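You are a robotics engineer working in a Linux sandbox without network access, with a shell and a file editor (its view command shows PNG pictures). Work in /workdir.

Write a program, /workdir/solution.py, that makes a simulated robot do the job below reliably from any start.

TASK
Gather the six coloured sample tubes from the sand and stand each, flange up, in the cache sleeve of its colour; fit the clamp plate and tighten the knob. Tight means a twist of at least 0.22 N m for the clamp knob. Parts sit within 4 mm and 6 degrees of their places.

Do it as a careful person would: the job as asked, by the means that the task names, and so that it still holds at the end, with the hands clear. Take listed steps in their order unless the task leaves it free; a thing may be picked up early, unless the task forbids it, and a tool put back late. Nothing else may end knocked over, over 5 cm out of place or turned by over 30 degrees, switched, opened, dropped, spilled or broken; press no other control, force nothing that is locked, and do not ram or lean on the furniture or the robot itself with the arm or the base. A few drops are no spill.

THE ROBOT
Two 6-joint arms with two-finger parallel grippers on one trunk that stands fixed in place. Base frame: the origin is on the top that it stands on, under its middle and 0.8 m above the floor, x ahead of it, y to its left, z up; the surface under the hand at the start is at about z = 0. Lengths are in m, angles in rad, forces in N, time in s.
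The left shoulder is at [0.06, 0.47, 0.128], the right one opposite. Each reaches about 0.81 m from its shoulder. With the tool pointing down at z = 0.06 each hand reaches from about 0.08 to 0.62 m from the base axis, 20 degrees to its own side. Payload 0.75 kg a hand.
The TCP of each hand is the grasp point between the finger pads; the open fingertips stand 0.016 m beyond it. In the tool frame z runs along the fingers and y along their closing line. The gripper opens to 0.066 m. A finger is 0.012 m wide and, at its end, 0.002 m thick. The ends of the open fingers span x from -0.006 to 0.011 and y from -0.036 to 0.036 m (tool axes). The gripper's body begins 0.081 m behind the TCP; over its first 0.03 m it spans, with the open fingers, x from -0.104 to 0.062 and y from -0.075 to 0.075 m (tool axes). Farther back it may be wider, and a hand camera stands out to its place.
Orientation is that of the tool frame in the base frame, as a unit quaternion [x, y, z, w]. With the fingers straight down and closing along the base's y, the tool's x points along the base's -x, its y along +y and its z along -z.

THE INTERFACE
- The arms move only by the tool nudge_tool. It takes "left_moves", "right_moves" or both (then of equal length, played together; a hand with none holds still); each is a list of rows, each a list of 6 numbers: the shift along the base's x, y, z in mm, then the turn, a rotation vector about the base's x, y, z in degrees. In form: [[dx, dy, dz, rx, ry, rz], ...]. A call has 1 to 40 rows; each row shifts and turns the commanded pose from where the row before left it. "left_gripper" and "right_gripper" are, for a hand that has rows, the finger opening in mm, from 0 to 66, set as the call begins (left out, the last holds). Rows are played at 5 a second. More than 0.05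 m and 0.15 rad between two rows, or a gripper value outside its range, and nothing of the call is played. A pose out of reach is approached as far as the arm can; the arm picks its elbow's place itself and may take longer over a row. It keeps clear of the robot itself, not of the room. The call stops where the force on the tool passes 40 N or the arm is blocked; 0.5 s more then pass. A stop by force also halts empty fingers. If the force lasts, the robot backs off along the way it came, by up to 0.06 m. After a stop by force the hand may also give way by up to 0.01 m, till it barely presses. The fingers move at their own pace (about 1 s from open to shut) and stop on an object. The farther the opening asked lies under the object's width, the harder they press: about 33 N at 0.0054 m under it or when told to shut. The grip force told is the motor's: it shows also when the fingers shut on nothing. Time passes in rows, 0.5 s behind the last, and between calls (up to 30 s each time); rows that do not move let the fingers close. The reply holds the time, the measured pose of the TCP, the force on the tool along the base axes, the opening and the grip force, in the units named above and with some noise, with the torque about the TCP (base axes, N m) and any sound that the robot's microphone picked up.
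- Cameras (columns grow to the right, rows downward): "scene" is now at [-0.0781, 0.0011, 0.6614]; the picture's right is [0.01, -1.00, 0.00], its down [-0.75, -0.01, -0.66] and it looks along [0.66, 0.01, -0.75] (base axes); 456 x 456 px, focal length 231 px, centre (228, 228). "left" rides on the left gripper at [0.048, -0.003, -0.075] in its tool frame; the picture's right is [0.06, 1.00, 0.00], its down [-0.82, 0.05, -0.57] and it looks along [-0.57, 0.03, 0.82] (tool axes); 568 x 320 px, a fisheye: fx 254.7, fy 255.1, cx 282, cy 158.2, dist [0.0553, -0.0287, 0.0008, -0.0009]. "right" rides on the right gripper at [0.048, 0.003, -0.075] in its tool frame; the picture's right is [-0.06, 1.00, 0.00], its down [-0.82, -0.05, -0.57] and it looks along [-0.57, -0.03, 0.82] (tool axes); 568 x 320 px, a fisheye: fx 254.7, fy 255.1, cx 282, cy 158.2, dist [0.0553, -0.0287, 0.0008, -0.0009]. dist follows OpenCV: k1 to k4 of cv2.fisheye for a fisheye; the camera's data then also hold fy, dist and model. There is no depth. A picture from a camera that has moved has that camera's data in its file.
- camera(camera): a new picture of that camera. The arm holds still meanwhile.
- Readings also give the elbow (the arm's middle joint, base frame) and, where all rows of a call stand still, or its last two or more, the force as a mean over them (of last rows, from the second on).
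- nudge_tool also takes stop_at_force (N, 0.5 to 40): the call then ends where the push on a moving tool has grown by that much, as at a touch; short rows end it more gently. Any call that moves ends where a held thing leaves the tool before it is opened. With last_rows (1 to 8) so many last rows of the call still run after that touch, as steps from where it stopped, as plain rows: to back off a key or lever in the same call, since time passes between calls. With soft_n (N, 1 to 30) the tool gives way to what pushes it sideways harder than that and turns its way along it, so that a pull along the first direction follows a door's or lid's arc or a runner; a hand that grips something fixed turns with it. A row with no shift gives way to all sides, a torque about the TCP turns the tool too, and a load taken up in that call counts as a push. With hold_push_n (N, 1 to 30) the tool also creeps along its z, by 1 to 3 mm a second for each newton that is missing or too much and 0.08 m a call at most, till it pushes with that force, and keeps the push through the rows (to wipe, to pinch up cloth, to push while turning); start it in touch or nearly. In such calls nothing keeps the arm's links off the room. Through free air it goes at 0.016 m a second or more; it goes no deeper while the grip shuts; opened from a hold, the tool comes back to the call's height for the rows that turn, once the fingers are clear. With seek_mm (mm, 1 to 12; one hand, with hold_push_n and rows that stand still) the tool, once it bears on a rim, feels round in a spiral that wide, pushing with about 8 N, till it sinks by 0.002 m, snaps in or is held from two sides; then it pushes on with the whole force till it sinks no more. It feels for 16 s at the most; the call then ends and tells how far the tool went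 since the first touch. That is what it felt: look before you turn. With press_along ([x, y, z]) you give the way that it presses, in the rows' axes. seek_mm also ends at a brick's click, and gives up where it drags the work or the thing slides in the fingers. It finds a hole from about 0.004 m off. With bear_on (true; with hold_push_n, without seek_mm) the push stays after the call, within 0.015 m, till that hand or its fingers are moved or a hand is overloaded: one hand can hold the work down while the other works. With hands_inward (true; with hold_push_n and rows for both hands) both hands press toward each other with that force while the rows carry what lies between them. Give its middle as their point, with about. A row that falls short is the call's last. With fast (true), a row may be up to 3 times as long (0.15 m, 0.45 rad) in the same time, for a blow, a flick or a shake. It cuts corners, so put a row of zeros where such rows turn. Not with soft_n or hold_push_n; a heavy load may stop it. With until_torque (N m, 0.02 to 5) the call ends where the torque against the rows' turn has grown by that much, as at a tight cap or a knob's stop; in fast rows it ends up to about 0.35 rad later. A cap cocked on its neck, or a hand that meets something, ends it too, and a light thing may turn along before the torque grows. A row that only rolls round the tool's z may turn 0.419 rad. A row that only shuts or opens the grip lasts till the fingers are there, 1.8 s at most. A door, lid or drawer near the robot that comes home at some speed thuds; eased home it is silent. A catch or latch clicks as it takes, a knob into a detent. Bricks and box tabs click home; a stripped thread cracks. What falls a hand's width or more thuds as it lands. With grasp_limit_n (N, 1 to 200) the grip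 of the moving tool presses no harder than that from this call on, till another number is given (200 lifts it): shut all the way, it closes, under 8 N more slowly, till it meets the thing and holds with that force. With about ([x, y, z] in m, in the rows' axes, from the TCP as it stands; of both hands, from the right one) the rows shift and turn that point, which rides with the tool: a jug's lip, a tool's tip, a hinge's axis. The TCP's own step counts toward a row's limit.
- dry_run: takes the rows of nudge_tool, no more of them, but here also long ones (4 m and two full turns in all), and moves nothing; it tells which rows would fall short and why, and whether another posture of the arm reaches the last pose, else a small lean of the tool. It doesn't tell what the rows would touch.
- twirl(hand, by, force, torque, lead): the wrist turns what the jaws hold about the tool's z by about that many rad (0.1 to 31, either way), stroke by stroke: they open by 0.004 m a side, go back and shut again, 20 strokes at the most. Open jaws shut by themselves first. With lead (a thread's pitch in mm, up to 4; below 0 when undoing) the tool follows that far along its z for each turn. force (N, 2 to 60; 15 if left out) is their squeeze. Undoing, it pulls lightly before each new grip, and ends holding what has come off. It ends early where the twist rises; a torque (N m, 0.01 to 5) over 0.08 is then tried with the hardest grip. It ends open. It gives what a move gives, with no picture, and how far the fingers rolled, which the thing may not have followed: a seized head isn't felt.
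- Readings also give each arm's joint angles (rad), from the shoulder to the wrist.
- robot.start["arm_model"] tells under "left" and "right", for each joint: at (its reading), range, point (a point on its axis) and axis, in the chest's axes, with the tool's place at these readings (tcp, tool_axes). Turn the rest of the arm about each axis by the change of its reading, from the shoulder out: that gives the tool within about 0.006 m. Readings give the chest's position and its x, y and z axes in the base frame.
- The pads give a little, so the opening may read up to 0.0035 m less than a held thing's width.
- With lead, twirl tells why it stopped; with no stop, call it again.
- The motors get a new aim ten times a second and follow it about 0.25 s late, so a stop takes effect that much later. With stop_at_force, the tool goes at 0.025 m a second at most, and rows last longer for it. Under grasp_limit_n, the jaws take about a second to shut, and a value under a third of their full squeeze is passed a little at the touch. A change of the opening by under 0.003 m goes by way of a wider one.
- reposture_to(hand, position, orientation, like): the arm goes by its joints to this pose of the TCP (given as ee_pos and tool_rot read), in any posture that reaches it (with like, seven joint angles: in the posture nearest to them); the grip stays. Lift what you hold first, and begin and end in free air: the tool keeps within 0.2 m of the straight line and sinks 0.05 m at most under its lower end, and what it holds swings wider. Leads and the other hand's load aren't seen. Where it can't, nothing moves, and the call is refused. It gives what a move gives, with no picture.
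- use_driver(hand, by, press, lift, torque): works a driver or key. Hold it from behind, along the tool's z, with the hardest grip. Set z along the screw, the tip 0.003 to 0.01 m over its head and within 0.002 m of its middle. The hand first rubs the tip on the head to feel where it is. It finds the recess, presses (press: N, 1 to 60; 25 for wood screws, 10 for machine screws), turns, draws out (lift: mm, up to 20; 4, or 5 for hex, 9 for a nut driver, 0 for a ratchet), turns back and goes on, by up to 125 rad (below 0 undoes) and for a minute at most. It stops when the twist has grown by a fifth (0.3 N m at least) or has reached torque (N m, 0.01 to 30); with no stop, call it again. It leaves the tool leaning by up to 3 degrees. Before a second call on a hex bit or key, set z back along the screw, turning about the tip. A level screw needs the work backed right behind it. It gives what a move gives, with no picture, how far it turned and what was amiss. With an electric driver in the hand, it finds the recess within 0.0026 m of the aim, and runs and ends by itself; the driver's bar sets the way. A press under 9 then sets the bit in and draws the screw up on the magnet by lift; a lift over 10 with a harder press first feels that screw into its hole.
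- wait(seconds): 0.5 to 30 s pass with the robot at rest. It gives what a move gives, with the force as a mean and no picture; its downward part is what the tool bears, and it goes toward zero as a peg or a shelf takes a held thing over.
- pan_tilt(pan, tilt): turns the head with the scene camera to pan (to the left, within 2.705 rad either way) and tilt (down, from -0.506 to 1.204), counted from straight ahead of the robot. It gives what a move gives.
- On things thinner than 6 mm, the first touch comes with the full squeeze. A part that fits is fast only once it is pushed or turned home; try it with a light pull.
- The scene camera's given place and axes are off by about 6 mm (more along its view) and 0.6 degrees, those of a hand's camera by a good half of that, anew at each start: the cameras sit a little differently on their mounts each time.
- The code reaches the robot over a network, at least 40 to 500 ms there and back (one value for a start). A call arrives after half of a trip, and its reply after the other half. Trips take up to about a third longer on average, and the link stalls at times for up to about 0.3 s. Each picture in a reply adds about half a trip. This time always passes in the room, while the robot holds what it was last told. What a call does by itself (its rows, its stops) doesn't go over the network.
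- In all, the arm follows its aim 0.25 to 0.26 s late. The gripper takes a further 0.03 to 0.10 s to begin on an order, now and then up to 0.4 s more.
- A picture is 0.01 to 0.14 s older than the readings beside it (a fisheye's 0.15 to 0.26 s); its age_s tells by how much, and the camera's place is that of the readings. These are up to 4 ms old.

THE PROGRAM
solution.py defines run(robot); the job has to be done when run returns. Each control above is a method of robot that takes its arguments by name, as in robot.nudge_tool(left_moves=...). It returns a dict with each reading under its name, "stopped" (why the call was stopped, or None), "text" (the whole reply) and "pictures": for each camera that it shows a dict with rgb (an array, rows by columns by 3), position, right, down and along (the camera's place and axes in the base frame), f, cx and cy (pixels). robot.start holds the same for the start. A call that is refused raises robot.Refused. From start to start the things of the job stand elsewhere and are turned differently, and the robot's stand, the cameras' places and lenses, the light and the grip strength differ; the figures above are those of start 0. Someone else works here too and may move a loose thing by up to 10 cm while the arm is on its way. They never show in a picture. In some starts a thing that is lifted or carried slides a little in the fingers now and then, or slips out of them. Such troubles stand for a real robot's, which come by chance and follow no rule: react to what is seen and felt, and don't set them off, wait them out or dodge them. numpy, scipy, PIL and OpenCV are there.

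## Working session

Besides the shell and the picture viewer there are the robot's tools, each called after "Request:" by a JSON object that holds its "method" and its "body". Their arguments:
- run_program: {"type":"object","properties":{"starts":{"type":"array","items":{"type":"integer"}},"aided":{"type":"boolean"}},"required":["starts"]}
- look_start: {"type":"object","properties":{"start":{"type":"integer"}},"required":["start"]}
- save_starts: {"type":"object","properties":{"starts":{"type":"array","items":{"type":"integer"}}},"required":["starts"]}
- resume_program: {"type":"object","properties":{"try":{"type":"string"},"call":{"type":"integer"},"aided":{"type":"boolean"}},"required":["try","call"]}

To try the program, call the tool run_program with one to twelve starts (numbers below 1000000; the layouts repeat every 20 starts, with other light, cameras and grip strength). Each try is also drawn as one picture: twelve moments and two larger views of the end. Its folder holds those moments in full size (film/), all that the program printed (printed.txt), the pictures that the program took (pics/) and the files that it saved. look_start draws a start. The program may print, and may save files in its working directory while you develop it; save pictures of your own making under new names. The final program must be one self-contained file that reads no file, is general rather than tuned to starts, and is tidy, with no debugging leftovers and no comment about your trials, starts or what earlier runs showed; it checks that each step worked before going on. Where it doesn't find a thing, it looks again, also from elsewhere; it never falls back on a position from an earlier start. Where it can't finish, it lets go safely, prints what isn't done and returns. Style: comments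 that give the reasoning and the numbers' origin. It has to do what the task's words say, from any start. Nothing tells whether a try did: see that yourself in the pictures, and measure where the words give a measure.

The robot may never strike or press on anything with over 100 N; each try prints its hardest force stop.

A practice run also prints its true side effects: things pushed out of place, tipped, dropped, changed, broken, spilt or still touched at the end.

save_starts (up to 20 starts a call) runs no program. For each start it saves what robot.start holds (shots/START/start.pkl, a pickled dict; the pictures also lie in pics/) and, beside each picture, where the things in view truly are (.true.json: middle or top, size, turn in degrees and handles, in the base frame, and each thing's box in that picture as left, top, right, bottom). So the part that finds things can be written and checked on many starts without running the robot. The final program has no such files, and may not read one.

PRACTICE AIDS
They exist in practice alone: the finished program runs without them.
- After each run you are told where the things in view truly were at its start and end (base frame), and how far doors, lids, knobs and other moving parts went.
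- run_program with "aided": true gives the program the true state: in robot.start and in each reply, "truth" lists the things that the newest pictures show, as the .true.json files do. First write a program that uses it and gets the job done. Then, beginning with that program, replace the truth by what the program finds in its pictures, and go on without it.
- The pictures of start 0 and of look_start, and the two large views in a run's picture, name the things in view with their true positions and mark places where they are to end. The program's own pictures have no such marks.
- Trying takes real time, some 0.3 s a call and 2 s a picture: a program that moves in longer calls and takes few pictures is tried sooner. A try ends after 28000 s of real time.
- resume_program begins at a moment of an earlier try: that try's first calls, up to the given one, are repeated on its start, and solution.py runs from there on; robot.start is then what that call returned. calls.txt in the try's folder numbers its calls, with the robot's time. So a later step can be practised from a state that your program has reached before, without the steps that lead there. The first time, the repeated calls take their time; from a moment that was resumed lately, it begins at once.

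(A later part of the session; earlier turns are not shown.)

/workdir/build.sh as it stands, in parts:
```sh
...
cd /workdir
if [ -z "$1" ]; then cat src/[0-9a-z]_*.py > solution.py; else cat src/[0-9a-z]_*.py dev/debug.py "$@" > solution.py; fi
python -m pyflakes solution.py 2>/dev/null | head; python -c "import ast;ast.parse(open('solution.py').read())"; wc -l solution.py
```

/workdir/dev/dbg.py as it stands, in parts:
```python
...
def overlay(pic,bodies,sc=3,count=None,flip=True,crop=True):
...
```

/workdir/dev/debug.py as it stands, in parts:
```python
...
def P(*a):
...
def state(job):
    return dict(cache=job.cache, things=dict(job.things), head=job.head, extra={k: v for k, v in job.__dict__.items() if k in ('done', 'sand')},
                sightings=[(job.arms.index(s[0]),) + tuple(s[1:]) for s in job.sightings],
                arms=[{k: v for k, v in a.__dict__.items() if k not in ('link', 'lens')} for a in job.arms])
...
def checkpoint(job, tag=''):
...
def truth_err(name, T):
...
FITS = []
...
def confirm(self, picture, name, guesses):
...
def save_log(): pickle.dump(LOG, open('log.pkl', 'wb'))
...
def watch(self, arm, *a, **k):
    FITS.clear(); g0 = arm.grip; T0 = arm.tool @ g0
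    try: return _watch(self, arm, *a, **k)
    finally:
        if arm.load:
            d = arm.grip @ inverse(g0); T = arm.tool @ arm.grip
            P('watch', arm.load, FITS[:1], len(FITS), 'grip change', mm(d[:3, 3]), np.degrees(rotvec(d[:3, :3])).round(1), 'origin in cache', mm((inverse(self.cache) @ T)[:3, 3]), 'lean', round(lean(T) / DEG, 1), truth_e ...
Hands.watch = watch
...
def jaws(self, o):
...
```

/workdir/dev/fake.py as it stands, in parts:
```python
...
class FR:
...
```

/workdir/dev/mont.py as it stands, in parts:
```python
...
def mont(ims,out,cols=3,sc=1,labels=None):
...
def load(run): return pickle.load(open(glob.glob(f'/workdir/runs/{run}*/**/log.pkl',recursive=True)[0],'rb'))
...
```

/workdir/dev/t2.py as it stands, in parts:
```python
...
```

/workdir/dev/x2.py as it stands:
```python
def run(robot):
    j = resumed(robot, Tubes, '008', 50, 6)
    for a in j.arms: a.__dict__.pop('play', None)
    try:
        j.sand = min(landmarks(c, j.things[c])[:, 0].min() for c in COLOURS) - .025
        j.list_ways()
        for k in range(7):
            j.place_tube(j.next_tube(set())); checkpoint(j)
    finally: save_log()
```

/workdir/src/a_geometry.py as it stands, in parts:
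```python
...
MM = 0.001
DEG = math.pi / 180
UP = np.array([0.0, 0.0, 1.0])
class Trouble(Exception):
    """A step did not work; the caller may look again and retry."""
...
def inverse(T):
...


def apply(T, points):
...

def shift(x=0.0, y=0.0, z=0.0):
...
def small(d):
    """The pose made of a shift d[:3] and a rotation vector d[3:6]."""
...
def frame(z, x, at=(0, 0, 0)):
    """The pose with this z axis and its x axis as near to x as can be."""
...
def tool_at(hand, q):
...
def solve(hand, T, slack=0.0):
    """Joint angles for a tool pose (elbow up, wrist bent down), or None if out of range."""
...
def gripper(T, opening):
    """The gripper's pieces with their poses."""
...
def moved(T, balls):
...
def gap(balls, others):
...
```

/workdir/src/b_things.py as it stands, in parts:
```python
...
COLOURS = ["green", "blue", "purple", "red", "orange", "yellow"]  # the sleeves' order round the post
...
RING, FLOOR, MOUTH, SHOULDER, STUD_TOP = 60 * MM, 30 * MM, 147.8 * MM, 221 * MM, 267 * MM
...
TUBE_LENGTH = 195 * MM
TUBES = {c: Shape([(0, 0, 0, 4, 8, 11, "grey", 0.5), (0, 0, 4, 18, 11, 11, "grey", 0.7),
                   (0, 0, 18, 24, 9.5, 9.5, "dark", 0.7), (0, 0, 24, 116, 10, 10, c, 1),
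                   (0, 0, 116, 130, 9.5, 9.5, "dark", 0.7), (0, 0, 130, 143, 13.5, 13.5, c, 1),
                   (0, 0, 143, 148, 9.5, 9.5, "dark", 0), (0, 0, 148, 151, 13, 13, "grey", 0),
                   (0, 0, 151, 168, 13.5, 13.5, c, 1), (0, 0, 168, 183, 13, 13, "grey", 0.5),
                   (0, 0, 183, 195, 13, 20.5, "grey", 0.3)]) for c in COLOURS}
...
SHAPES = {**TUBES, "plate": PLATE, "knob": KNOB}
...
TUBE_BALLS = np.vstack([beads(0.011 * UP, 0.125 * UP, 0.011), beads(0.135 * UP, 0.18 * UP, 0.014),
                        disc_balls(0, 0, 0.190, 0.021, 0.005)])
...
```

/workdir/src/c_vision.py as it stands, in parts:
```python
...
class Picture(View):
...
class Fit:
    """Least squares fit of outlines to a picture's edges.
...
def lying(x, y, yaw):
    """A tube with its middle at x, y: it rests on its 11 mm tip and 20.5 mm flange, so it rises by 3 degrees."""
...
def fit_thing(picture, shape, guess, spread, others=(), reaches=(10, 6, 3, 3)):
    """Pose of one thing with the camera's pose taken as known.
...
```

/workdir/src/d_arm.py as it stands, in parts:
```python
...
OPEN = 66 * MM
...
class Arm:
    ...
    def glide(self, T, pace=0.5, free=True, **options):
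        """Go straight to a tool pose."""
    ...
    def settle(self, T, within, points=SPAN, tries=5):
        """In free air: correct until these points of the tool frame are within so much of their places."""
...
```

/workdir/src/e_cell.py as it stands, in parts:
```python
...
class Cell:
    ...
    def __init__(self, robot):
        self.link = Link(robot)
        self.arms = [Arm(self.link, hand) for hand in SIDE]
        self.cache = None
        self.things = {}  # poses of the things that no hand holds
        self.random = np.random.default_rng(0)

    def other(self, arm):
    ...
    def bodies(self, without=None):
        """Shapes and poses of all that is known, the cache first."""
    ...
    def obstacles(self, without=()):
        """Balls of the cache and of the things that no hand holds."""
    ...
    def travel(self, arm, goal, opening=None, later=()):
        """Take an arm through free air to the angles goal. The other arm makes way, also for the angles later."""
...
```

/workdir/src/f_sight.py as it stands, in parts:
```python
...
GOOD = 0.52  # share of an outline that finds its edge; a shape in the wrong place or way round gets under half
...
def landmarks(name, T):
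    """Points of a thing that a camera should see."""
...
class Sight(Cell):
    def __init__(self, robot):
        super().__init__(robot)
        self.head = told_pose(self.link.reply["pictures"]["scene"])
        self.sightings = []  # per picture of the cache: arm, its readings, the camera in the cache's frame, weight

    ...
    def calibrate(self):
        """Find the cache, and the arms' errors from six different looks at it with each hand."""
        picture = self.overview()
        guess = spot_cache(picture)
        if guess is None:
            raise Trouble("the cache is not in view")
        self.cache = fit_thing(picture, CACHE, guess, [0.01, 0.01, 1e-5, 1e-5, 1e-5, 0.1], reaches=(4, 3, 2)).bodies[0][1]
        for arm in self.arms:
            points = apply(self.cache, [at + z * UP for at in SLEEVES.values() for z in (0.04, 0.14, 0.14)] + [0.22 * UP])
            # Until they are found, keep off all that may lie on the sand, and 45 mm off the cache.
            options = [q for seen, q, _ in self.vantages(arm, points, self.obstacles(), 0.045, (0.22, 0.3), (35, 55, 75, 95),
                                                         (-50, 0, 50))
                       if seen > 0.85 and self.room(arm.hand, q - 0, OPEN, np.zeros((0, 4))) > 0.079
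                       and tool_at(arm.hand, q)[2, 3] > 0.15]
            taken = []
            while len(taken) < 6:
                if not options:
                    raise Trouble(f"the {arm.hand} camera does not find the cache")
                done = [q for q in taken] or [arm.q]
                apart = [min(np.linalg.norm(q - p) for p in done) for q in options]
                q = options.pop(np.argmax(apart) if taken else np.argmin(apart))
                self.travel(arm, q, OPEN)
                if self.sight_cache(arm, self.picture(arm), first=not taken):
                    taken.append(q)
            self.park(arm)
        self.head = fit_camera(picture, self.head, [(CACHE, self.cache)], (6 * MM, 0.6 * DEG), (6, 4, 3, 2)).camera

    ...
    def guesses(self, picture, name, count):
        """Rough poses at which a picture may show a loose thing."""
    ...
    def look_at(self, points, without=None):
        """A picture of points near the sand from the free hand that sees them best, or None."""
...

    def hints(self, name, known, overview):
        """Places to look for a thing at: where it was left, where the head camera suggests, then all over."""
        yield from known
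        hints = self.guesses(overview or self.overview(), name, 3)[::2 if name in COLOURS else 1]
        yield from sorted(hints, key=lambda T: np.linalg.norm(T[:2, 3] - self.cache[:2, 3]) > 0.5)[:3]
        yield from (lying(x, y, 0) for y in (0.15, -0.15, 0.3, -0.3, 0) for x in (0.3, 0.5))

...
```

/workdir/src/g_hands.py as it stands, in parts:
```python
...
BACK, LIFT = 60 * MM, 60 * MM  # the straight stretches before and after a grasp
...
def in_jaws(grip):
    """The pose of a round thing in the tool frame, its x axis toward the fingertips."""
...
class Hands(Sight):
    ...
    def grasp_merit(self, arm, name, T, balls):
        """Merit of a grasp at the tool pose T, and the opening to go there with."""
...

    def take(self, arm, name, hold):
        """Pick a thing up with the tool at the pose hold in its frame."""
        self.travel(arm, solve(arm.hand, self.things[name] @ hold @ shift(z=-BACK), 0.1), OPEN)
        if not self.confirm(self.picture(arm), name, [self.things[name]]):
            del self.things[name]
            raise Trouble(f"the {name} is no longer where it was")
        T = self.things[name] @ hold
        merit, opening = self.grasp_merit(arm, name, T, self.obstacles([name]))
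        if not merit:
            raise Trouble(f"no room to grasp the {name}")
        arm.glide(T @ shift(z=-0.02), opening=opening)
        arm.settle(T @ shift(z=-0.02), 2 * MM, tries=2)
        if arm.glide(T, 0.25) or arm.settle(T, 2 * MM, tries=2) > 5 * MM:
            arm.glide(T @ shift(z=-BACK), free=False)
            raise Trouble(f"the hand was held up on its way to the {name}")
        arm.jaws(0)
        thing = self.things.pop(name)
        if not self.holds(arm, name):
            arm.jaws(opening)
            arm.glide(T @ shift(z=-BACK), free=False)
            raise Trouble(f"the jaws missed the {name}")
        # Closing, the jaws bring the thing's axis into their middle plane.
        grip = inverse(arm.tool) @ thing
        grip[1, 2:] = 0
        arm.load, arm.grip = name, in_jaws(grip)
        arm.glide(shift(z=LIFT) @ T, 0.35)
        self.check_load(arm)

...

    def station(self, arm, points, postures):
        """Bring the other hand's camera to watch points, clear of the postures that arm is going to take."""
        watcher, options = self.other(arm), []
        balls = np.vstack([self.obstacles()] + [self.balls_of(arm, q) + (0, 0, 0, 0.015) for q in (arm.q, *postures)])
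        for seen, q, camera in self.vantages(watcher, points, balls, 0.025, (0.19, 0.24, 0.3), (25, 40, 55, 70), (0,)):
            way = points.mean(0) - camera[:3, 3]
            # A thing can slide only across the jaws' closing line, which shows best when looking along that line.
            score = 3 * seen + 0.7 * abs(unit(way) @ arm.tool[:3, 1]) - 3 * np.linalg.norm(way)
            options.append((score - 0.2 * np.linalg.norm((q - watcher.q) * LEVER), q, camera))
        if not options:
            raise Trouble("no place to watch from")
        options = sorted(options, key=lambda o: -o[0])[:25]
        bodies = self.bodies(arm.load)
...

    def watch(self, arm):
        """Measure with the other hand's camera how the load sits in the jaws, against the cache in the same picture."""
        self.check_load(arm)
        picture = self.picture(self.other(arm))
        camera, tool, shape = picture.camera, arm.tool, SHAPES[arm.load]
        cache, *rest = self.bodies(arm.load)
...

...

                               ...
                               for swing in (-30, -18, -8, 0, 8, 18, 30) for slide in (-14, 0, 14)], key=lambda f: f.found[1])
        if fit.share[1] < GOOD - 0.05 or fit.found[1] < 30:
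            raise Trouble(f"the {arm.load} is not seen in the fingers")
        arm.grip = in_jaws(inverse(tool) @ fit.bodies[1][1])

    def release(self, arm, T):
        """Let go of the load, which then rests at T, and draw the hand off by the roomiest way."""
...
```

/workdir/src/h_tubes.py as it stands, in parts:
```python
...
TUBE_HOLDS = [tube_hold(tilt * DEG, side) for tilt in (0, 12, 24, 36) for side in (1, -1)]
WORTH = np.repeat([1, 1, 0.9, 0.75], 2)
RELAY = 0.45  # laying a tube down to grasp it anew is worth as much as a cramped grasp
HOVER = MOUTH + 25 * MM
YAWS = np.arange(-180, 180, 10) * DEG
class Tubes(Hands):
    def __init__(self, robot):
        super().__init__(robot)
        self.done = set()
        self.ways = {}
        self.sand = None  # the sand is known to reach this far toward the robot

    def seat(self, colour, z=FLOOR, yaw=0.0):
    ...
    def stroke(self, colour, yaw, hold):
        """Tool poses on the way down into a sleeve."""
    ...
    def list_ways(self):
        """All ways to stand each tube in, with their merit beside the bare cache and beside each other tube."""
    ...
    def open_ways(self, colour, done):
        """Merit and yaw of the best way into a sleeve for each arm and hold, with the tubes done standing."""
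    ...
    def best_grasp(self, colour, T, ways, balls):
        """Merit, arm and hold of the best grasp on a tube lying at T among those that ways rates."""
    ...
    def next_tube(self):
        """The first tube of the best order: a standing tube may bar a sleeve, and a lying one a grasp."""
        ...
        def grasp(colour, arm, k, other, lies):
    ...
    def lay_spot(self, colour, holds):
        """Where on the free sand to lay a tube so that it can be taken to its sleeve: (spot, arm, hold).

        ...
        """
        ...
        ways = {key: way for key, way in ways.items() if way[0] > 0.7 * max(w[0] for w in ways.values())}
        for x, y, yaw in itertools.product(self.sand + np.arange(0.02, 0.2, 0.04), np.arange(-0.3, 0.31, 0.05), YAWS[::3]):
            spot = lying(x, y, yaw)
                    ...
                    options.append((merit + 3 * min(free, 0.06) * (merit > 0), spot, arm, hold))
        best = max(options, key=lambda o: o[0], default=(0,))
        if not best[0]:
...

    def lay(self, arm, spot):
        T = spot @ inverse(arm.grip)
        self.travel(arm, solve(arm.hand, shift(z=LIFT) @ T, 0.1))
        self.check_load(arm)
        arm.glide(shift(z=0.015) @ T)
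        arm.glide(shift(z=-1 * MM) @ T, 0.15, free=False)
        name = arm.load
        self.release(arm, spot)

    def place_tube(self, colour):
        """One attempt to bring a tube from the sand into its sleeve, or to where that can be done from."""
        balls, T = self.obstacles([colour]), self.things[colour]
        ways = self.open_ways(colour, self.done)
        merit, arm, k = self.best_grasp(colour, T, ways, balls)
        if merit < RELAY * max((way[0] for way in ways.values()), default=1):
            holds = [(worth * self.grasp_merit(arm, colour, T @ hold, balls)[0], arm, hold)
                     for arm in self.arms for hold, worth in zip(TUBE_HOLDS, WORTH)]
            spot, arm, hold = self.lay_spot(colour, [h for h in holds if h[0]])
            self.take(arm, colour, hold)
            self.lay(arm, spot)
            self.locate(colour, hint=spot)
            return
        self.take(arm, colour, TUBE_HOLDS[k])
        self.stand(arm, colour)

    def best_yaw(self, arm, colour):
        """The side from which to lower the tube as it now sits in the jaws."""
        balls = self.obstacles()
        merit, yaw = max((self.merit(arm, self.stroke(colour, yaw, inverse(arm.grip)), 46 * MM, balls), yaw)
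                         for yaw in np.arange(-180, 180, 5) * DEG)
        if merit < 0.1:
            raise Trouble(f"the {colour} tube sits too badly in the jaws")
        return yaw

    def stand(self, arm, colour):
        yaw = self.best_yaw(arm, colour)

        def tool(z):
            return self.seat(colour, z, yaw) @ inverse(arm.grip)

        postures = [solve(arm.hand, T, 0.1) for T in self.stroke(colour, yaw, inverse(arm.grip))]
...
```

```bash
cd /workdir && python - <<'E'
p='src/g_hands.py';s=open(p).read()
a=s.index('    def take(');b=s.index('    def station(')
s=s[:a]+'''    def aim_at(self, arm, name, hold):
        """Look again at a thing and its neighbours, which may have been moved: tool pose and opening for the grasp."""
        picture, before = self.picture(arm), self.things[name]
        if not self.confirm(picture, name, [before]):
            self.lose(name, before)
            raise Trouble(f"the {name} is no longer where it was")
        for colour in sorted(set(COLOURS) & set(self.things) - self.done - {name}):
            if np.linalg.norm(landmarks(colour, self.things[colour]) - before[:3, 3], axis=1).min() < 0.25:
                if not self.confirm(picture, colour, [self.things[colour]]):
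                    self.confirm(picture, colour, self.guesses(picture, colour, 1))
        T = self.things[name] @ hold
        merit, opening = self.grasp_merit(arm, name, T, self.obstacles([name]))
        if not merit:
            raise Trouble(f"no room to grasp the {name}")
        return T, opening

    def take(self, arm, name, hold):
        """Pick a thing up with the tool at the pose hold in its frame."""
        start = solve(arm.hand, self.things[name] @ hold @ shift(z=-BACK), 0.1)
        self.travel(arm, start, OPEN)
        try:
            for back in (0.035, 0):
                T, opening = self.aim_at(arm, name, hold)
                if arm.glide(T @ shift(z=-back), 0.3, opening=opening) or arm.settle(T @ shift(z=-back), 2 * MM, tries=2) > 6 * MM:
                    raise Trouble(f"the hand was held up on its way to the {name}")
            arm.jaws(0)
            if not self.holds(arm, name):
                arm.jaws(opening)
                self.lose(name, self.things[name])
                raise Trouble(f"the jaws missed the {name}")
        except Trouble:
            arm.glide(tool_at(arm.hand, start), free=False)
            raise
        # Closing, the jaws bring the thing's axis into their middle plane.
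        grip = inverse(arm.tool) @ self.things.pop(name)
        grip[1, 2:] = 0
        arm.load, arm.grip = name, in_jaws(grip)
        arm.glide(shift(z=LIFT) @ T, 0.35)
        self.watch(arm, arm)

    def check_load(self, arm):
        if not self.holds(arm, arm.load):
            raise Trouble(f"the {arm.load} slipped out of the fingers")

'''+s[b:]
s=s.replace('''    def watch(self, arm):
        """Measure with the other hand's camera how the load sits in the jaws, against the cache in the same picture."""
        self.check_load(arm)
        picture = self.picture(self.other(arm))
''','''    def watch(self, arm, watcher):
        """Measure with watcher's camera how arm's load sits in the jaws, against the cache where that shows too."""
        self.check_load(arm)
        picture = self.picture(watcher)
''')
s=s.replace('''        if fit.share[1] < GOOD - 0.05 or fit.found[1] < 30:
            raise Trouble(f"the {arm.load} is not seen in the fingers")
        arm.grip = in_jaws(inverse(tool) @ fit.bodies[1][1])
''','''        seen = fit.share[1] > GOOD - 0.05 and fit.found[1] > 30
        if seen:
            arm.grip = in_jaws(inverse(tool) @ fit.bodies[1][1])
        return seen
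''')
open(p,'w').write(s)

p='src/f_sight.py';s=open(p).read()
s=s.replace('''        self.sightings = []  # per''','''        self.last_seen = {}  # where the things that are lost were last
        self.sightings = []  # per''')
s=s.replace('q - 0,','q,').replace("done = [q for q in taken] or [arm.q]\n                apart = [min(np.linalg.norm(q - p) for p in done) for q in options]","apart = [min(np.linalg.norm(q - p) for p in taken or [arm.q]) for q in options]")
a=s.index('    def hints(')
s=s[:a]+'''    def hints(self, name, overview):
        """Places to look for a thing at: where it was last, where the head camera suggests, then all over."""
        if name in self.last_seen:
            yield self.last_seen.pop(name)
        hints = self.guesses(overview or self.overview(), name, 3)[::2 if name in COLOURS else 1]
        yield from sorted(hints, key=lambda T: np.linalg.norm(T[:2, 3] - self.cache[:2, 3]) > 0.5)[:3]
        yield from (lying(x, y, 0) for y in (0.15, -0.15, 0.3, -0.3, 0) for x in (0.3, 0.5))

    def locate(self, name, overview=None):
        """Find a loose thing in a close picture."""
        for T in self.hints(name, overview):
            picture = self.look_at(landmarks(name, T), name)
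            if picture and self.confirm(picture, name, self.guesses(picture, name, 2)):
                return
        raise Trouble(f"the {name} was not found")

    def lose(self, name, T):
        """Forget a thing's pose; it is to be looked for near T."""
        self.things.pop(name, None)
        self.last_seen[name] = T
'''
open(p,'w').write(s)

p='src/e_cell.py';s=open(p).read()
s=s.replace("        self.random =","        self.done = set()  # the things that are in their places\n        self.random =").replace('turn_','round_')
open(p,'w').write(s)

p='src/h_tubes.py';s=open(p).read()
s=s.replace("        self.done = set()\n","").replace("        self.sand = None  # the sand is known to reach this far toward the robot\n","        self.beds = []  # middles and yaws of the places where the tubes lay at first\n        self.sand = None  # the sand is known to reach this far toward the robot\n")
a=s.index('        for x, y, yaw in itertools.product(self.sand');b=s.index('        best = max(options, key=lambda o: o[0], default=(0,))')
s=s[:a]+'''        # Where a tube has lain there are no crumbs, which are hard to see, so those places are worth twice as much.
        spots = [(2, lying(x, y, yaw + flip)) for x, y, yaw in self.beds for flip in (0, math.pi)]
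        spots += [(1, lying(*at)) for at in itertools.product(self.sand + np.arange(0.02, 0.2, 0.04),
                                                              np.arange(-0.3, 0.31, 0.05), YAWS[::3])]
        for worth, spot in spots:
            tube = moved(spot, TUBE_BALLS)
            free = gap(tube, balls) if (tube[:, 0] - tube[:, 3]).min() > self.sand else 0
            if free > 0.02:
                onward = self.best_grasp(colour, spot, ways, balls)[0]
                for merit, arm, hold in holds if onward > RELAY else ():
                    merit = min(merit, onward, self.grasp_merit(arm, colour, spot @ hold, balls)[0])
                    options.append((worth * merit * (1 + 3 * min(free, 0.06)), spot, arm, hold))
'''+s[b:]
a=s.index('    def lay(self')
s=s[:a]+'''    def lay(self, arm, spot):
        """Lay the load down at spot; a look has to find it there."""
        name = arm.load
        self.travel(arm, solve(arm.hand, shift(z=LIFT) @ spot @ inverse(arm.grip), 0.1))
        self.watch(arm, arm)
        T = spot @ inverse(arm.grip)
        arm.glide(shift(z=0.02) @ T)
        arm.settle(shift(z=0.02) @ T, 2 * MM, tries=2)
        self.check_load(arm)
        arm.glide(shift(z=-1 * MM) @ T, 0.15, free=False)
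        self.release(arm, spot)
        if not self.confirm(self.picture(arm), name, [spot]):
            self.lose(name, spot)

    def place_tube(self, colour):
        """One attempt to bring a tube from the sand into its sleeve, or to where that can be done from."""
        balls, T = self.obstacles([colour]), self.things[colour]
        ways = self.open_ways(colour, self.done)
        merit, arm, k = self.best_grasp(colour, T, ways, balls)
        if merit > RELAY * max((way[0] for way in ways.values()), default=1):
            self.take(arm, colour, TUBE_HOLDS[k])
            self.stand(arm, colour)
        else:
            holds = [(worth * self.grasp_merit(arm, colour, T @ hold, balls)[0], arm, hold)
                     for arm in self.arms for hold, worth in zip(TUBE_HOLDS, WORTH)]
            spot, arm, hold = self.lay_spot(colour, [h for h in holds if h[0]])
            self.take(arm, colour, hold)
            self.lay(arm, spot)

    def stand(self, arm, colour):
        """Bring the tube in the jaws over its sleeve from the roomiest side, and lower it under the other hand's camera."""
        watcher, balls = self.other(arm), self.obstacles()
        points = apply(self.seat(colour, MOUTH), np.outer(np.linspace(-0.03, 0.17, 9), UP))

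        def merit(yaw):
            return self.merit(arm, self.stroke(colour, yaw, inverse(arm.grip)), 46 * MM, balls)

        for _ in range(4):
            yaw = max(np.arange(-180, 180, 5) * DEG, key=merit)
            if merit(yaw) < 0.15:
                raise Trouble(f"the {colour} tube sits too badly in the jaws")
            postures = [solve(arm.hand, T) for T in self.stroke(colour, yaw, inverse(arm.grip))]
            self.travel(arm, postures[-1], later=postures)
            self.station(arm, points, postures)
            if self.watch(arm, watcher) and merit(yaw) > 0.15 and self.enter(arm, colour, yaw):
                break
        else:
            raise Trouble(f"the {colour} tube does not go into its sleeve")
        arm.glide(self.seat(colour, FLOOR - 1 * MM, yaw) @ inverse(arm.grip), 0.3, free=False)
        self.release(arm, self.seat(colour))
        if not self.stands(colour, self.picture(watcher)):
            self.lose(colour, self.seat(colour))
            raise Trouble(f"the {colour} tube is not seen standing in its sleeve")
        self.done.add(colour)

    def enter(self, arm, colour, yaw):
        """Lower the tip 25 mm into the sleeve, whose bore leaves 1.5 mm all round; returns whether it is seen there."""
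        above, inside = (self.seat(colour, MOUTH + z, yaw) @ inverse(arm.grip) for z in (8 * MM, -25 * MM))
        arm.glide(above, 0.3)
        arm.settle(above, 1.5 * MM, apply(arm.grip, [(0, 0, 0), (0.02, 0, 0.08), (0, 0.02, 0.08)]))
        self.check_load(arm)
        arm.glide(inside, 0.15, free=False)
        self.watch(arm, self.other(arm))
        tip = (inverse(self.seat(colour, MOUTH)) @ arm.tool @ arm.grip)[:3, 3]
        if tip[2] < -12 * MM and np.hypot(*tip[:2]) < 8 * MM:
            return True
        arm.glide(shift(z=HOVER - MOUTH - tip[2]) @ arm.tool, 0.3, free=False)
        return False

    def stands(self, colour, picture):
        """Whether a picture shows a tube in its sleeve, within the task's 4 mm of the floor."""
        camera, (cache, *rest) = picture.camera, self.bodies(colour)
        fit = Fit(picture, lambda x: (camera @ small(x[:6]), [cache, (TUBES[colour], self.seat(colour) @ small(x[6:])), *rest]),
                  np.r_[[1.5 * MM] * 3, [0.3 * DEG] * 3, 1 * MM, 1 * MM, 8 * MM, DEG, DEG, 1e-5], 2)
        return fit.share[1] > GOOD - 0.1 and fit.found[1] > 20 and abs(fit.x[8]) < 4 * MM
'''
open(p,'w').write(s)

open('src/k_job.py','w').write('''

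# ---------------------------------------------------------------- the whole job

class Job(Tubes):
    def survey(self):
        self.calibrate()
        overview = self.overview()
        for name in SHAPES:
            self.locate(name, overview)
        self.beds = [(*apply(T, TUBE_LENGTH / 2 * UP)[:2], math.atan2(T[1, 2], T[0, 2])) for T in map(self.things.get, COLOURS)]
        self.sand = min(landmarks(c, self.things[c])[:, 0].min() for c in COLOURS) - 0.03
        self.list_ways()

    def recover(self):
        """Get the hands empty and know again where everything is."""
        for arm in self.arms:
            name = arm.load
            if name and self.holds(arm, name):
                self.watch(arm, arm)
                self.lay(arm, self.lay_spot(name, [(1, arm, inverse(arm.grip))])[0])
            elif name:
                T = arm.tool @ arm.grip
                self.lose(name, shift(z=-T[2, 3]) @ T)
                arm.load = None
        for name in SHAPES:
            if name not in self.things:
                self.locate(name)

    def work(self):
        troubles = 0
        while len(self.done) < len(COLOURS):
            try:
                self.recover()
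                self.place_tube(self.next_tube())
            except Trouble as trouble:
                print("trouble:", trouble)
                troubles += 1
                if troubles > 12:
                    raise
''')
p='dev/debug.py';s=open(p).read()
s=s.replace("if k in ('done', 'sand')","if k in ('done', 'sand', 'beds', 'last_seen')")
s=s.replace("P('watch', arm.load,","P('watch', a[0].hand, arm.load,")
s+='''
_stands = Tubes.stands
def stands(self, c, picture):
    FITS.clear(); r = _stands(self, c, picture); P('stands', c, r, FITS, truth_err(c, self.seat(c))); return r
Tubes.stands = stands
_rec = Job.recover
def recover(self):
    checkpoint(self, f'done {sorted(self.done)}'); return _rec(self)
Job.recover = recover
_Tinit = Trouble.__init__
def _ti(self, *a): _Tinit(self, *a); P('TROUBLE', *a)
Trouble.__init__ = _ti
'''
open(p,'w').write(s)
p='dev/fake.py';s=open(p).read()
s=s.replace("-.025\n","-.03\n    j.beds=[(*apply(T, TUBE_LENGTH / 2 * UP)[:2], math.atan2(T[1, 2], T[0, 2])) for T in map(j.things.get, COLOURS)]\n")
open(p,'w').write(s)
open('dev/x2.py','w').write('''def run(robot):
    j = JOB[0] = Job(robot)
    try:
        j.survey(); j.work(); checkpoint(j, 'end')
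    finally: save_log()
''')
E
cd dev && python t2.py | grep -A1 -B1 relay; cd .. && ./build.sh dev/x2.py
```

```text
  blue 0.01 left 2 [  1.22 -90.01] 1.22 0.3
    relay right [ 0.262 -0.039  0.016] [0.     0.9986 0.0523] 7.2
  blue 1.23 left 3 [  1.22 -80.01] 1.22 0.5
--
  blue 0.01 left 2 [  1.22 -90.01] 1.22 0.2
    relay right [ 0.212 -0.089  0.016] [0.     0.9986 0.0523] 6.7
  blue 1.23 left 3 [   1.22 -100.01] 1.22 0.5
--
  blue 0.01 left 2 [  1.22 -90.01] 1.22 0.2
    relay right [ 0.262 -0.089  0.016] [0.     0.9986 0.0523] 4.9
  blue 1.23 left 3 [  1.22 -90.01] 1.22 0.5
1562 solution.py
```

Request:
{"method": "run_program", "body": {"starts": [7,8], "aided": true}}

```text
start 7: the program crashed; ended at 620 s after 182 calls; force stops 0; side effects: none; picture: runs/012_start7/film.png
truly, at the start (base frame, m): red sample tube middle [0.212, -0.089, 0.016], turned 0.0 degrees; yellow sample tube middle [0.414, -0.38, 0.016], turned 72.0 degrees; green sample tube middle [0.23, 0.134, 0.016], turned -168.0 degrees; blue sample tube middle [0.369, -0.265, 0.016], turned 84.0 degrees; orange sample tube middle [0.319, -0.129, 0.016], turned 36.0 degrees; purple sample tube middle [0.406, 0.27, 0.016], turned -66.0 degrees; clamp plate middle [0.409, 0.132, 0.054], turned -90.0 degrees; clamp knob middle [0.327, 0.052, 0.042], turned -90.0 degrees; crust crumb middle [0.303, 0.16, 0.004], turned -29.0 degrees; crust crumb middle [0.288, 0.107, 0.004], turned -90.0 degrees; crust crumb middle [0.259, 0.182, 0.004], turned 4.0 degrees; crust crumb middle [0.339, 0.112, 0.003], turned 42.0 degrees; crust crumb middle [0.272, 0.22, 0.003], turned 74.0 degrees; crust crumb middle [0.303, 0.233, 0.002], turned 10.0 degrees; crust crumb middle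 [0.266, 0.093, 0.004], turned -83.0 degrees; crust crumb middle [0.266, 0.262, 0.004], turned -1.0 degrees
truly, at the end (base frame, m): red sample tube middle [0.212, -0.089, 0.016], turned 0.0 degrees; yellow sample tube middle [0.414, -0.38, 0.016], turned 72.0 degrees; green sample tube middle [0.469, -0.036, 0.128], turned -3.0 degrees; blue sample tube middle [0.232, 0.136, 0.016], turned 12.0 degrees; orange sample tube middle [0.319, -0.129, 0.016], turned 36.0 degrees; purple sample tube middle [0.406, 0.27, 0.016], turned -66.0 degrees; clamp plate middle [0.409, 0.132, 0.054], turned -90.0 degrees; clamp knob middle [0.327, 0.052, 0.042], turned -90.0 degrees; crust crumb middle [0.266, 0.093, 0.004], turned -83.0 degrees; crust crumb middle [0.205, 0.102, 0.003], turned -69.0 degrees; crust crumb middle [0.288, 0.107, 0.004], turned -90.0 degrees; crust crumb middle [0.201, 0.148, 0.004], turned -1.0 degrees; crust crumb middle [0.303, 0.16, 0.004], turned -29.0 degrees; crust crumb middle [0.259, 0.182, 0.004], turned 4.0 degrees; crust crumb middle [0.339, 0.112, 0.003], turned 42.0 degrees; crust crumb middle [0.273, -0.009, 0.003], turned -72.0 degrees
truly, parts that move: near front castor brake turns from 0 (shut) to 22 (open) degrees: -0 at the start, -0 to -0 on the way, -0 at the end; near front castor fork turns from 0 (shut) to 360 (open) degrees: 0 at the start, 0 to 0 on the way, 0 at the end; near front castor wheel turns from 0 (shut) to 360 (open) degrees: -0 at the start, -0 to -0 on the way, -0 at the end
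trouble: the blue is no longer where it was
trouble: the blue is no longer where it was
trouble: the blue is no longer where it was
trouble: the blue is no longer where it was
trouble: the blue is no longer where it was
trouble: the blue is no longer where it was
trouble: the blue is no longer where it was
trouble: the blue is no longer where it was
trouble: the blue is no longer where it was
trouble: the blue is no longer where it was
trouble: the blue is no longer where it was
trouble: the blue is no longer where it was
trouble: the blue is no longer where it was
Traceback (most recent call last):
  File "solution.py", line 1561, in run
    j.survey(); j.work(); checkpoint(j, 'end')
                ~~~~~~^^
  File "solution.py", line 1433, in work
    self.place_tube(self.next_tube())
    ~~~~~~~~~~~~~~~^^^^^^^^^^^^^^^^^^
  File "solution.py", line 1538, in w
    return fn(self, *a, **k)
  File "solution.py", line 1344, in place_tube
    self.take(arm, colour, TUBE_HOLDS[k])
    ~~~~~~~~~^^^^^^^^^^^^^^^^^^^^^^^^^^^^
  File "solution.py", line 1538, in w
    return fn(self, *a, **k)
  File "solution.py", line 1139, in take
    T, opening = self.aim_at(arm, name, hold)
                 ~~~~~~~~~~~^^^^^^^^^^^^^^^^^
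  File "solution.py", line 1122, in aim_at
    raise Trouble(f"the {name} is no longer where it was")
<run_path>.Trouble: the blue is no longer where it was

start 8: the program crashed; ended at 670 s after 186 calls; force stops 0; side effects: none; picture: runs/012_start8/film.png
truly, at the start (base frame, m): red sample tube middle [0.262, -0.089, 0.016], turned 0.0 degrees; yellow sample tube middle [0.464, -0.38, 0.016], turned 72.0 degrees; green sample tube middle [0.28, 0.134, 0.016], turned -168.0 degrees; blue sample tube middle [0.419, -0.265, 0.016], turned 84.0 degrees; orange sample tube middle [0.369, -0.129, 0.016], turned 36.0 degrees; purple sample tube middle [0.456, 0.27, 0.016], turned -66.0 degrees; clamp plate middle [0.459, 0.132, 0.054], turned -90.0 degrees; clamp knob middle [0.377, 0.052, 0.042], turned -90.0 degrees; crust crumb middle [0.353, 0.16, 0.004], turned -29.0 degrees; crust crumb middle [0.304, -0.129, 0.004], turned 0.0 degrees; crust crumb middle [0.338, 0.107, 0.004], turned -90.0 degrees; crust crumb middle [0.309, 0.182, 0.004], turned 4.0 degrees; crust crumb middle [0.307, -0.085, 0.004], turned -38.0 degrees; crust crumb middle [0.316, 0.093, 0.004], turned -83.0 degrees; crust crumb middle [0.389, 0.112, 0.003], turned 42.0 degrees; crust crumb middle [0.251, 0.147, 0.004], turned -1.0 degrees
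truly, at the end (base frame, m): red sample tube middle [0.262, -0.089, 0.016], turned 0.0 degrees; yellow sample tube middle [0.464, -0.38, 0.016], turned 72.0 degrees; green sample tube middle [0.518, -0.035, 0.128], turned 10.0 degrees; blue sample tube middle [0.283, 0.133, 0.016], turned 12.0 degrees; orange sample tube middle [0.369, -0.129, 0.016], turned 36.0 degrees; purple sample tube middle [0.456, 0.27, 0.016], turned -66.0 degrees; clamp plate middle [0.459, 0.132, 0.054], turned -90.0 degrees; clamp knob middle [0.377, 0.052, 0.042], turned -90.0 degrees; crust crumb middle [0.316, 0.093, 0.004], turned -83.0 degrees; crust crumb middle [0.255, 0.102, 0.003], turned -69.0 degrees; crust crumb middle [0.338, 0.107, 0.004], turned -90.0 degrees; crust crumb middle [0.251, 0.147, 0.004], turned -1.0 degrees; crust crumb middle [0.353, 0.16, 0.004], turned -29.0 degrees; crust crumb middle [0.309, 0.182, 0.004], turned 4.0 degrees; crust crumb middle [0.389, 0.112, 0.003], turned 42.0 degrees; crust crumb middle [0.323, -0.009, 0.003], turned -72.0 degrees
truly, parts that move: near front castor brake turns from 0 (shut) to 22 (open) degrees: -0 at the start, -0 to -0 on the way, -0 at the end; near front castor fork turns from 0 (shut) to 360 (open) degrees: 0 at the start, 0 to 0 on the way, 0 at the end; near front castor wheel turns from 0 (shut) to 360 (open) degrees: -0 at the start, -0 to -0 on the way, -0 at the end
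trouble: the blue is no longer where it was
trouble: the blue is no longer where it was
trouble: the blue is no longer where it was
trouble: the blue is no longer where it was
trouble: the blue is no longer where it was
trouble: the blue is no longer where it was
trouble: the blue is no longer where it was
trouble: the blue is no longer where it was
trouble: the blue is no longer where it was
trouble: the blue is no longer where it was
trouble: the blue is no longer where it was
trouble: the blue is no longer where it was
trouble: the blue is no longer where it was
Traceback (most recent call last):
  File "solution.py", line 1561, in run
    j.survey(); j.work(); checkpoint(j, 'end')
                ~~~~~~^^
  File "solution.py", line 1433, in work
    self.place_tube(self.next_tube())
    ~~~~~~~~~~~~~~~^^^^^^^^^^^^^^^^^^
  File "solution.py", line 1538, in w
    return fn(self, *a, **k)
  File "solution.py", line 1344, in place_tube
    self.take(arm, colour, TUBE_HOLDS[k])
    ~~~~~~~~~^^^^^^^^^^^^^^^^^^^^^^^^^^^^
  File "solution.py", line 1538, in w
    return fn(self, *a, **k)
  File "solution.py", line 1139, in take
    T, opening = self.aim_at(arm, name, hold)
                 ~~~~~~~~~~~^^^^^^^^^^^^^^^^^
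  File "solution.py", line 1122, in aim_at
    raise Trouble(f"the {name} is no longer where it was")
<run_path>.Trouble: the blue is no longer where it was
```

```bash
cd /workdir && grep -v "follow\|resid\|sight_cache\|jaws" runs/012_start7/dbg.txt | cut -c1-230 | head -75
```

```text
[34 123s cpu40] confirm green True [([0.79], [208.0]), ([0.26], [74.0]), ([0.3], [83.0]), ([0.79], [209.0])] (array([248.2,  34.3,   9.1]), 'truth off [-0.4 -4.2 -0.7] tilt 93 yaw -168.0')
[36 130s cpu43] confirm blue True [([0.75], [191.0]), ([0.32], [80.0])] (array([ 265.1, -258.7,    8.7]), 'truth off [-7.3 -5.5 -1.5] tilt 93 yaw 84.0')
[38 138s cpu47] confirm purple True [([0.72], [191.0]), ([0.27], [72.0]), ([0.36], [91.0]), ([0.32], [84.0])] (array([498.2, 304.3,   8.1]), 'truth off [ 2.8 -4.1 -1.7] tilt 93 yaw -66.0')
[40 146s cpu51] confirm red True [([0.78], [204.0]), ([0.27], [72.0]), ([0.32], [84.0]), ([0.78], [203.0])] (array([210. ,   5.9,   9.6]), 'truth off [-3.8 -2.4 -0.6] tilt 93 yaw 0.0')
[42 155s cpu56] confirm orange True [([0.71], [186.0]), ([0.28], [75.0]), ([0.22], [32.0]), ([0.3], [33.0])] (array([257.9, -53.9,   9.6]), 'truth off [-5.  -4.4 -1. ] tilt 93 yaw 36.0')
[44 162s cpu59] confirm yellow True [([0.76], [208.0]), ([0.31], [80.0]), ([0.28], [73.0]), ([0.76], [208.0])] (array([ 312.9, -354.7,    8.9]), 'truth off [-8.8 -5.5 -1. ] tilt 93 yaw 72.0')
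[46 169s cpu62] confirm plate True [([0.74], [118.0]), ([0.08], [15.0]), ([0.12], [17.0]), ([0.73], [126.0]), ([0.13], [18.0])] (array([408.8, 126.5,  43.7]), 'truth off [-0.2 -5.5 -0.3] tilt 0 yaw -90.0')
[48 176s cpu66] confirm knob True [([0.6], [43.0]), ([0.36], [11.0]), ([0.45], [15.0]), ([0.45], [22.0]), ([0.43], [17.0])] (array([325.5,  47.9,  30.2]), 'truth off [-1.5 -4.1  0.2] tilt 0 yaw -90.0')
[48 176s cpu80] checkpoint 48 done []
[48 176s cpu84] >> place_tube ['green']
[48 176s cpu84] >> take ['left', 'green']
[50 199s cpu85] confirm green True [([0.7], [163.0])] (array([248.4,  34.5,  10.7]), 'truth off [-0.4 -4.  -0. ] tilt 93 yaw -168.0')
[50 199s cpu85] confirm orange False [([0.5], [48.0])] 
[50 199s cpu85] confirm orange False [([0.38], [16.0]), ([0.27], [12.0])] 
[50 199s cpu85] confirm purple True [([0.56], [54.0])] (array([499.2, 301.6,   8.2]), 'truth off [ 3.4 -5.8 -1.7] tilt 93 yaw -66.0')
[50 199s cpu86] confirm red True [([0.58], [55.0])] (array([209.4,   3.3,   9.7]), 'truth off [-4.4 -5.  -0.6] tilt 93 yaw 0.0')
[54 208s cpu86] confirm green True [([0.66], [170.0])] (array([248.5,  34.5,  10.9]), 'truth off [-0.3 -3.9 -0. ] tilt 93 yaw -168.0')
[54 208s cpu86] confirm orange False [([0.41], [36.0])] 
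[54 208s cpu87] confirm orange False [([0.26], [16.0]), ([0.27], [11.0])] 
[54 208s cpu87] confirm purple False [] 
[54 208s cpu87] confirm purple False [([0.1], [14.0]), ([0.12], [13.0])] 
[54 208s cpu88] confirm red False [([0.49], [38.0])] 
[54 208s cpu88] confirm red False [([0.5], [39.0]), ([0.27], [9.0])] 
[60 222s cpu95] watch left green [([0.56, 0.42], [11.0, 124.0])] 22 grip change [-0.  0.  0.] [0. 0. 0.] origin in cache [-156.4   74.4   68.9] lean 86.8 truth off [ 0.2 -3.9  0.7] tilt 93 yaw -168.0
[60 222s cpu95] >> stand ['left', 'green']
[61 240s cpu98] >> station ['left']
[63 246s cpu100] watch right green [([0.8, 0.73], [300.0, 192.0])] 1 grip change [ 0.7 -0.2  1.7] [ 0.  -0.9  0.3] origin in cache [ 61.6   0.6 167.7] lean 1.5 truth off [-1.7 -6.9 -0.8] tilt 179 yaw -3.0
[67 256s cpu101] watch right green [([0.8, 0.76], [292.0, 176.0])] 1 grip change [0.3 0.3 0.7] [ 0.  -1.3  0.6] origin in cache [ 62.    3.9 125.6] lean 1.7 truth off [-2.2 -6.5 -0.9] tilt 179 yaw -3.0
[68 261s cpu101] >> release ['left']
[71 266s cpu102] stands green True [([0.79, 0.71], [282.0, 73.0])] truth off [-3.1 -5.8 -0.5] tilt 180 yaw -3.0
[71 266s cpu102] checkpoint 71 done ['green']
[71 266s cpu105] >> place_tube ['blue']
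[71 266s cpu108] >> take ['right', 'blue']
[73 279s cpu109] confirm blue True [([0.66], [162.0])] (array([ 264.4, -259.3,   10.1]), 'truth off [-7.9 -5.9 -1. ] tilt 93 yaw 84.0')
[73 279s cpu109] confirm orange False [] 
[73 279s cpu110] confirm orange False [([0.43], [36.0]), ([0.26], [32.0])] 
[73 279s cpu110] confirm red True [([0.67], [49.0])] (array([206.8,   5.8,   9.5]), 'truth off [-4.7 -2.5 -0.6] tilt 93 yaw 0.0')
[73 279s cpu110] confirm yellow False [] 
[73 279s cpu110] confirm yellow False [] 
[76 286s cpu111] confirm blue True [([0.62], [163.0])] (array([ 264.3, -258.9,   10.2]), 'truth off [-8.  -5.4 -1. ] tilt 93 yaw 84.0')
[76 286s cpu111] confirm orange False [] 
[76 286s cpu112] confirm orange False [([0.17], [19.0]), ([0.25], [19.0])] 
[76 286s cpu112] confirm red False [] 
[76 286s cpu112] confirm red False [] 
[76 286s cpu112] confirm yellow False [] 
[76 286s cpu113] confirm yellow False [] 
[80 296s cpu121] watch right blue [([0.74, 0.54], [30.0, 168.0])] 22 grip change [-0.9  0.2  0.3] [-0.  -0.5 -0.2] origin in cache [-138.6 -221.6   67.5] lean 88.1 truth off [-9.2 -5.9 -0.1] tilt 93 yaw 84.0
[80 296s cpu121] >> lay ['right']
[82 313s cpu128] watch right blue [([0.0, 0.53], [0.0, 158.0])] 22 grip change [ 2.   0.2 -3.2] [-0.   2.1  0.6] origin in cache [-199.   258.2   64.8] lean 84.1 truth off [-0.4 -4.2  2.5] tilt 95 yaw 12.0
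[86 328s cpu128] >> release ['right']
[89 332s cpu128] confirm blue True [([0.73], [180.0])] (array([209.9, 228.9,  11.1]), 'truth off [-1.8 -2.3  0.4] tilt 93 yaw 12.0')
[89 332s cpu128] checkpoint 89 done ['green']
[89 332s cpu131] >> place_tube ['blue']
[89 332s cpu131] >> take ['left', 'blue']
[92 353s cpu135] confirm blue True [([0.57], [118.0])] (array([210.8, 231.4,  11.1]), 'truth off [-1.1  0.1  0.6] tilt 93 yaw 12.0')
[92 353s cpu135] confirm purple False [] 
[92 353s cpu135] confirm purple False [] 
[92 353s cpu135] confirm red True [([0.68], [106.0])] (array([209.1,   6.1,   9.6]), 'truth off [-4.4 -2.2 -1.1] tilt 93 yaw 0.0')
[94 357s cpu136] confirm blue False [([0.52], [125.0])] 
[94 357s cpu136] TROUBLE the blue is no longer where it was
[95 360s cpu136] checkpoint 95 done ['green']
[97 366s cpu140] confirm blue True [([0.74], [192.0]), ([0.3], [74.0]), ([0.39], [107.0]), ([0.74], [192.0])] (array([210.8, 229.9,   9.1]), 'truth off [-0.6 -1.2 -1.4] tilt 93 yaw 12.0')
[97 366s cpu143] >> place_tube ['blue']
[97 366s cpu143] >> take ['left', 'blue']
[99 374s cpu143] confirm blue True [([0.56], [118.0])] (array([212. , 231. ,   9.4]), 'truth off [-0.5 -0.3 -0.5] tilt 93 yaw 12.0')
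[99 374s cpu143] confirm purple False [] 
[99 374s cpu144] confirm purple False [] 
[99 374s cpu144] confirm red True [([0.67], [90.0])] (array([208.6,   5.7,   9.6]), 'truth off [-4.8 -2.6 -1.3] tilt 93 yaw 0.0')
[101 378s cpu145] confirm blue False [([0.49], [120.0])] 
[101 378s cpu145] TROUBLE the blue is no longer where it was
[102 381s cpu145] checkpoint 102 done ['green']
[104 387s cpu150] confirm blue True [([0.74], [192.0]), ([0.3], [74.0]), ([0.39], [107.0]), ([0.37], [101.0])] (array([210.8, 229.3,   9. ]), 'truth off [-0.6 -1.8 -1.6] tilt 93 yaw 12.0')
[104 387s cpu153] >> place_tube ['blue']
[104 387s cpu153] >> take ['left', 'blue']
[106 396s cpu154] confirm blue True [([0.57], [122.0])] (array([211.5, 230.6,   9.3]), 'truth off [-0.9 -0.7 -0.4] tilt 93 yaw 12.0')
```

```bash
cd /workdir/dev && cat > v1.py <<'E'
exec(open('fake.py').read())
def loadpic(run,n,cls=None):
    d=pickle.load(open(f'/workdir/runs/{run}/pic_{n}.pkl','rb'));k=int(run.split('start')[1])
    j=(cls or Job)(FR(k if k<20 else 0));s=d['state']
    j.cache,j.things,j.head=s['cache'],dict(s['things']),s['head'];j.__dict__.update(s['extra'])
    for a,x in zip(j.arms,s['arms']): a.__dict__.update(x)
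    j.link.reply=d['reply']
    if d['arm']:
        arm=[a for a in j.arms if a.hand==d['arm']][0];o=j.other(arm)
        p=Picture(d['data'],d['camera'],gripper(arm.tool,arm.width)[:2]+gripper(o.tool,o.width))
    else: arm=None;p=Picture(d['data'],d['camera'],[x for a in j.arms for x in gripper(a.tool,a.width)])
    return j,arm,p,d
E
cat > v2.py <<'E'
exec(open('v1.py').read())
ims=[]
for n,name in ((101,'blue'),(60,'green'),(80,'blue')):
    j,arm,p,d=loadpic('012_start7',n)
    T=j.things[name] if name in j.things else arm.tool@arm.grip
    f=fit_thing(p,SHAPES[name],T,[.005,.005,.003,.03,.03,.05],j.bodies(name));print(f.share,f.x)
    ims.append(overlay(p,f.bodies,3,1))
mont(ims,'/workdir/v/a.png',cols=3)
E
python v2.py
```

```text
[np.float64(0.4850988542793148)] [ 0.0004 -0.0003  0.0004 -0.0059 -0.0012  0.002 ]
[np.float64(0.41824814891819717)] [-0.0001  0.0004  0.0002 -0.0029 -0.0007  0.0066]
[np.float64(0.5397394087229507)] [-0.0006 -0.0001  0.0004  0.0005  0.0045  0.0032]
```

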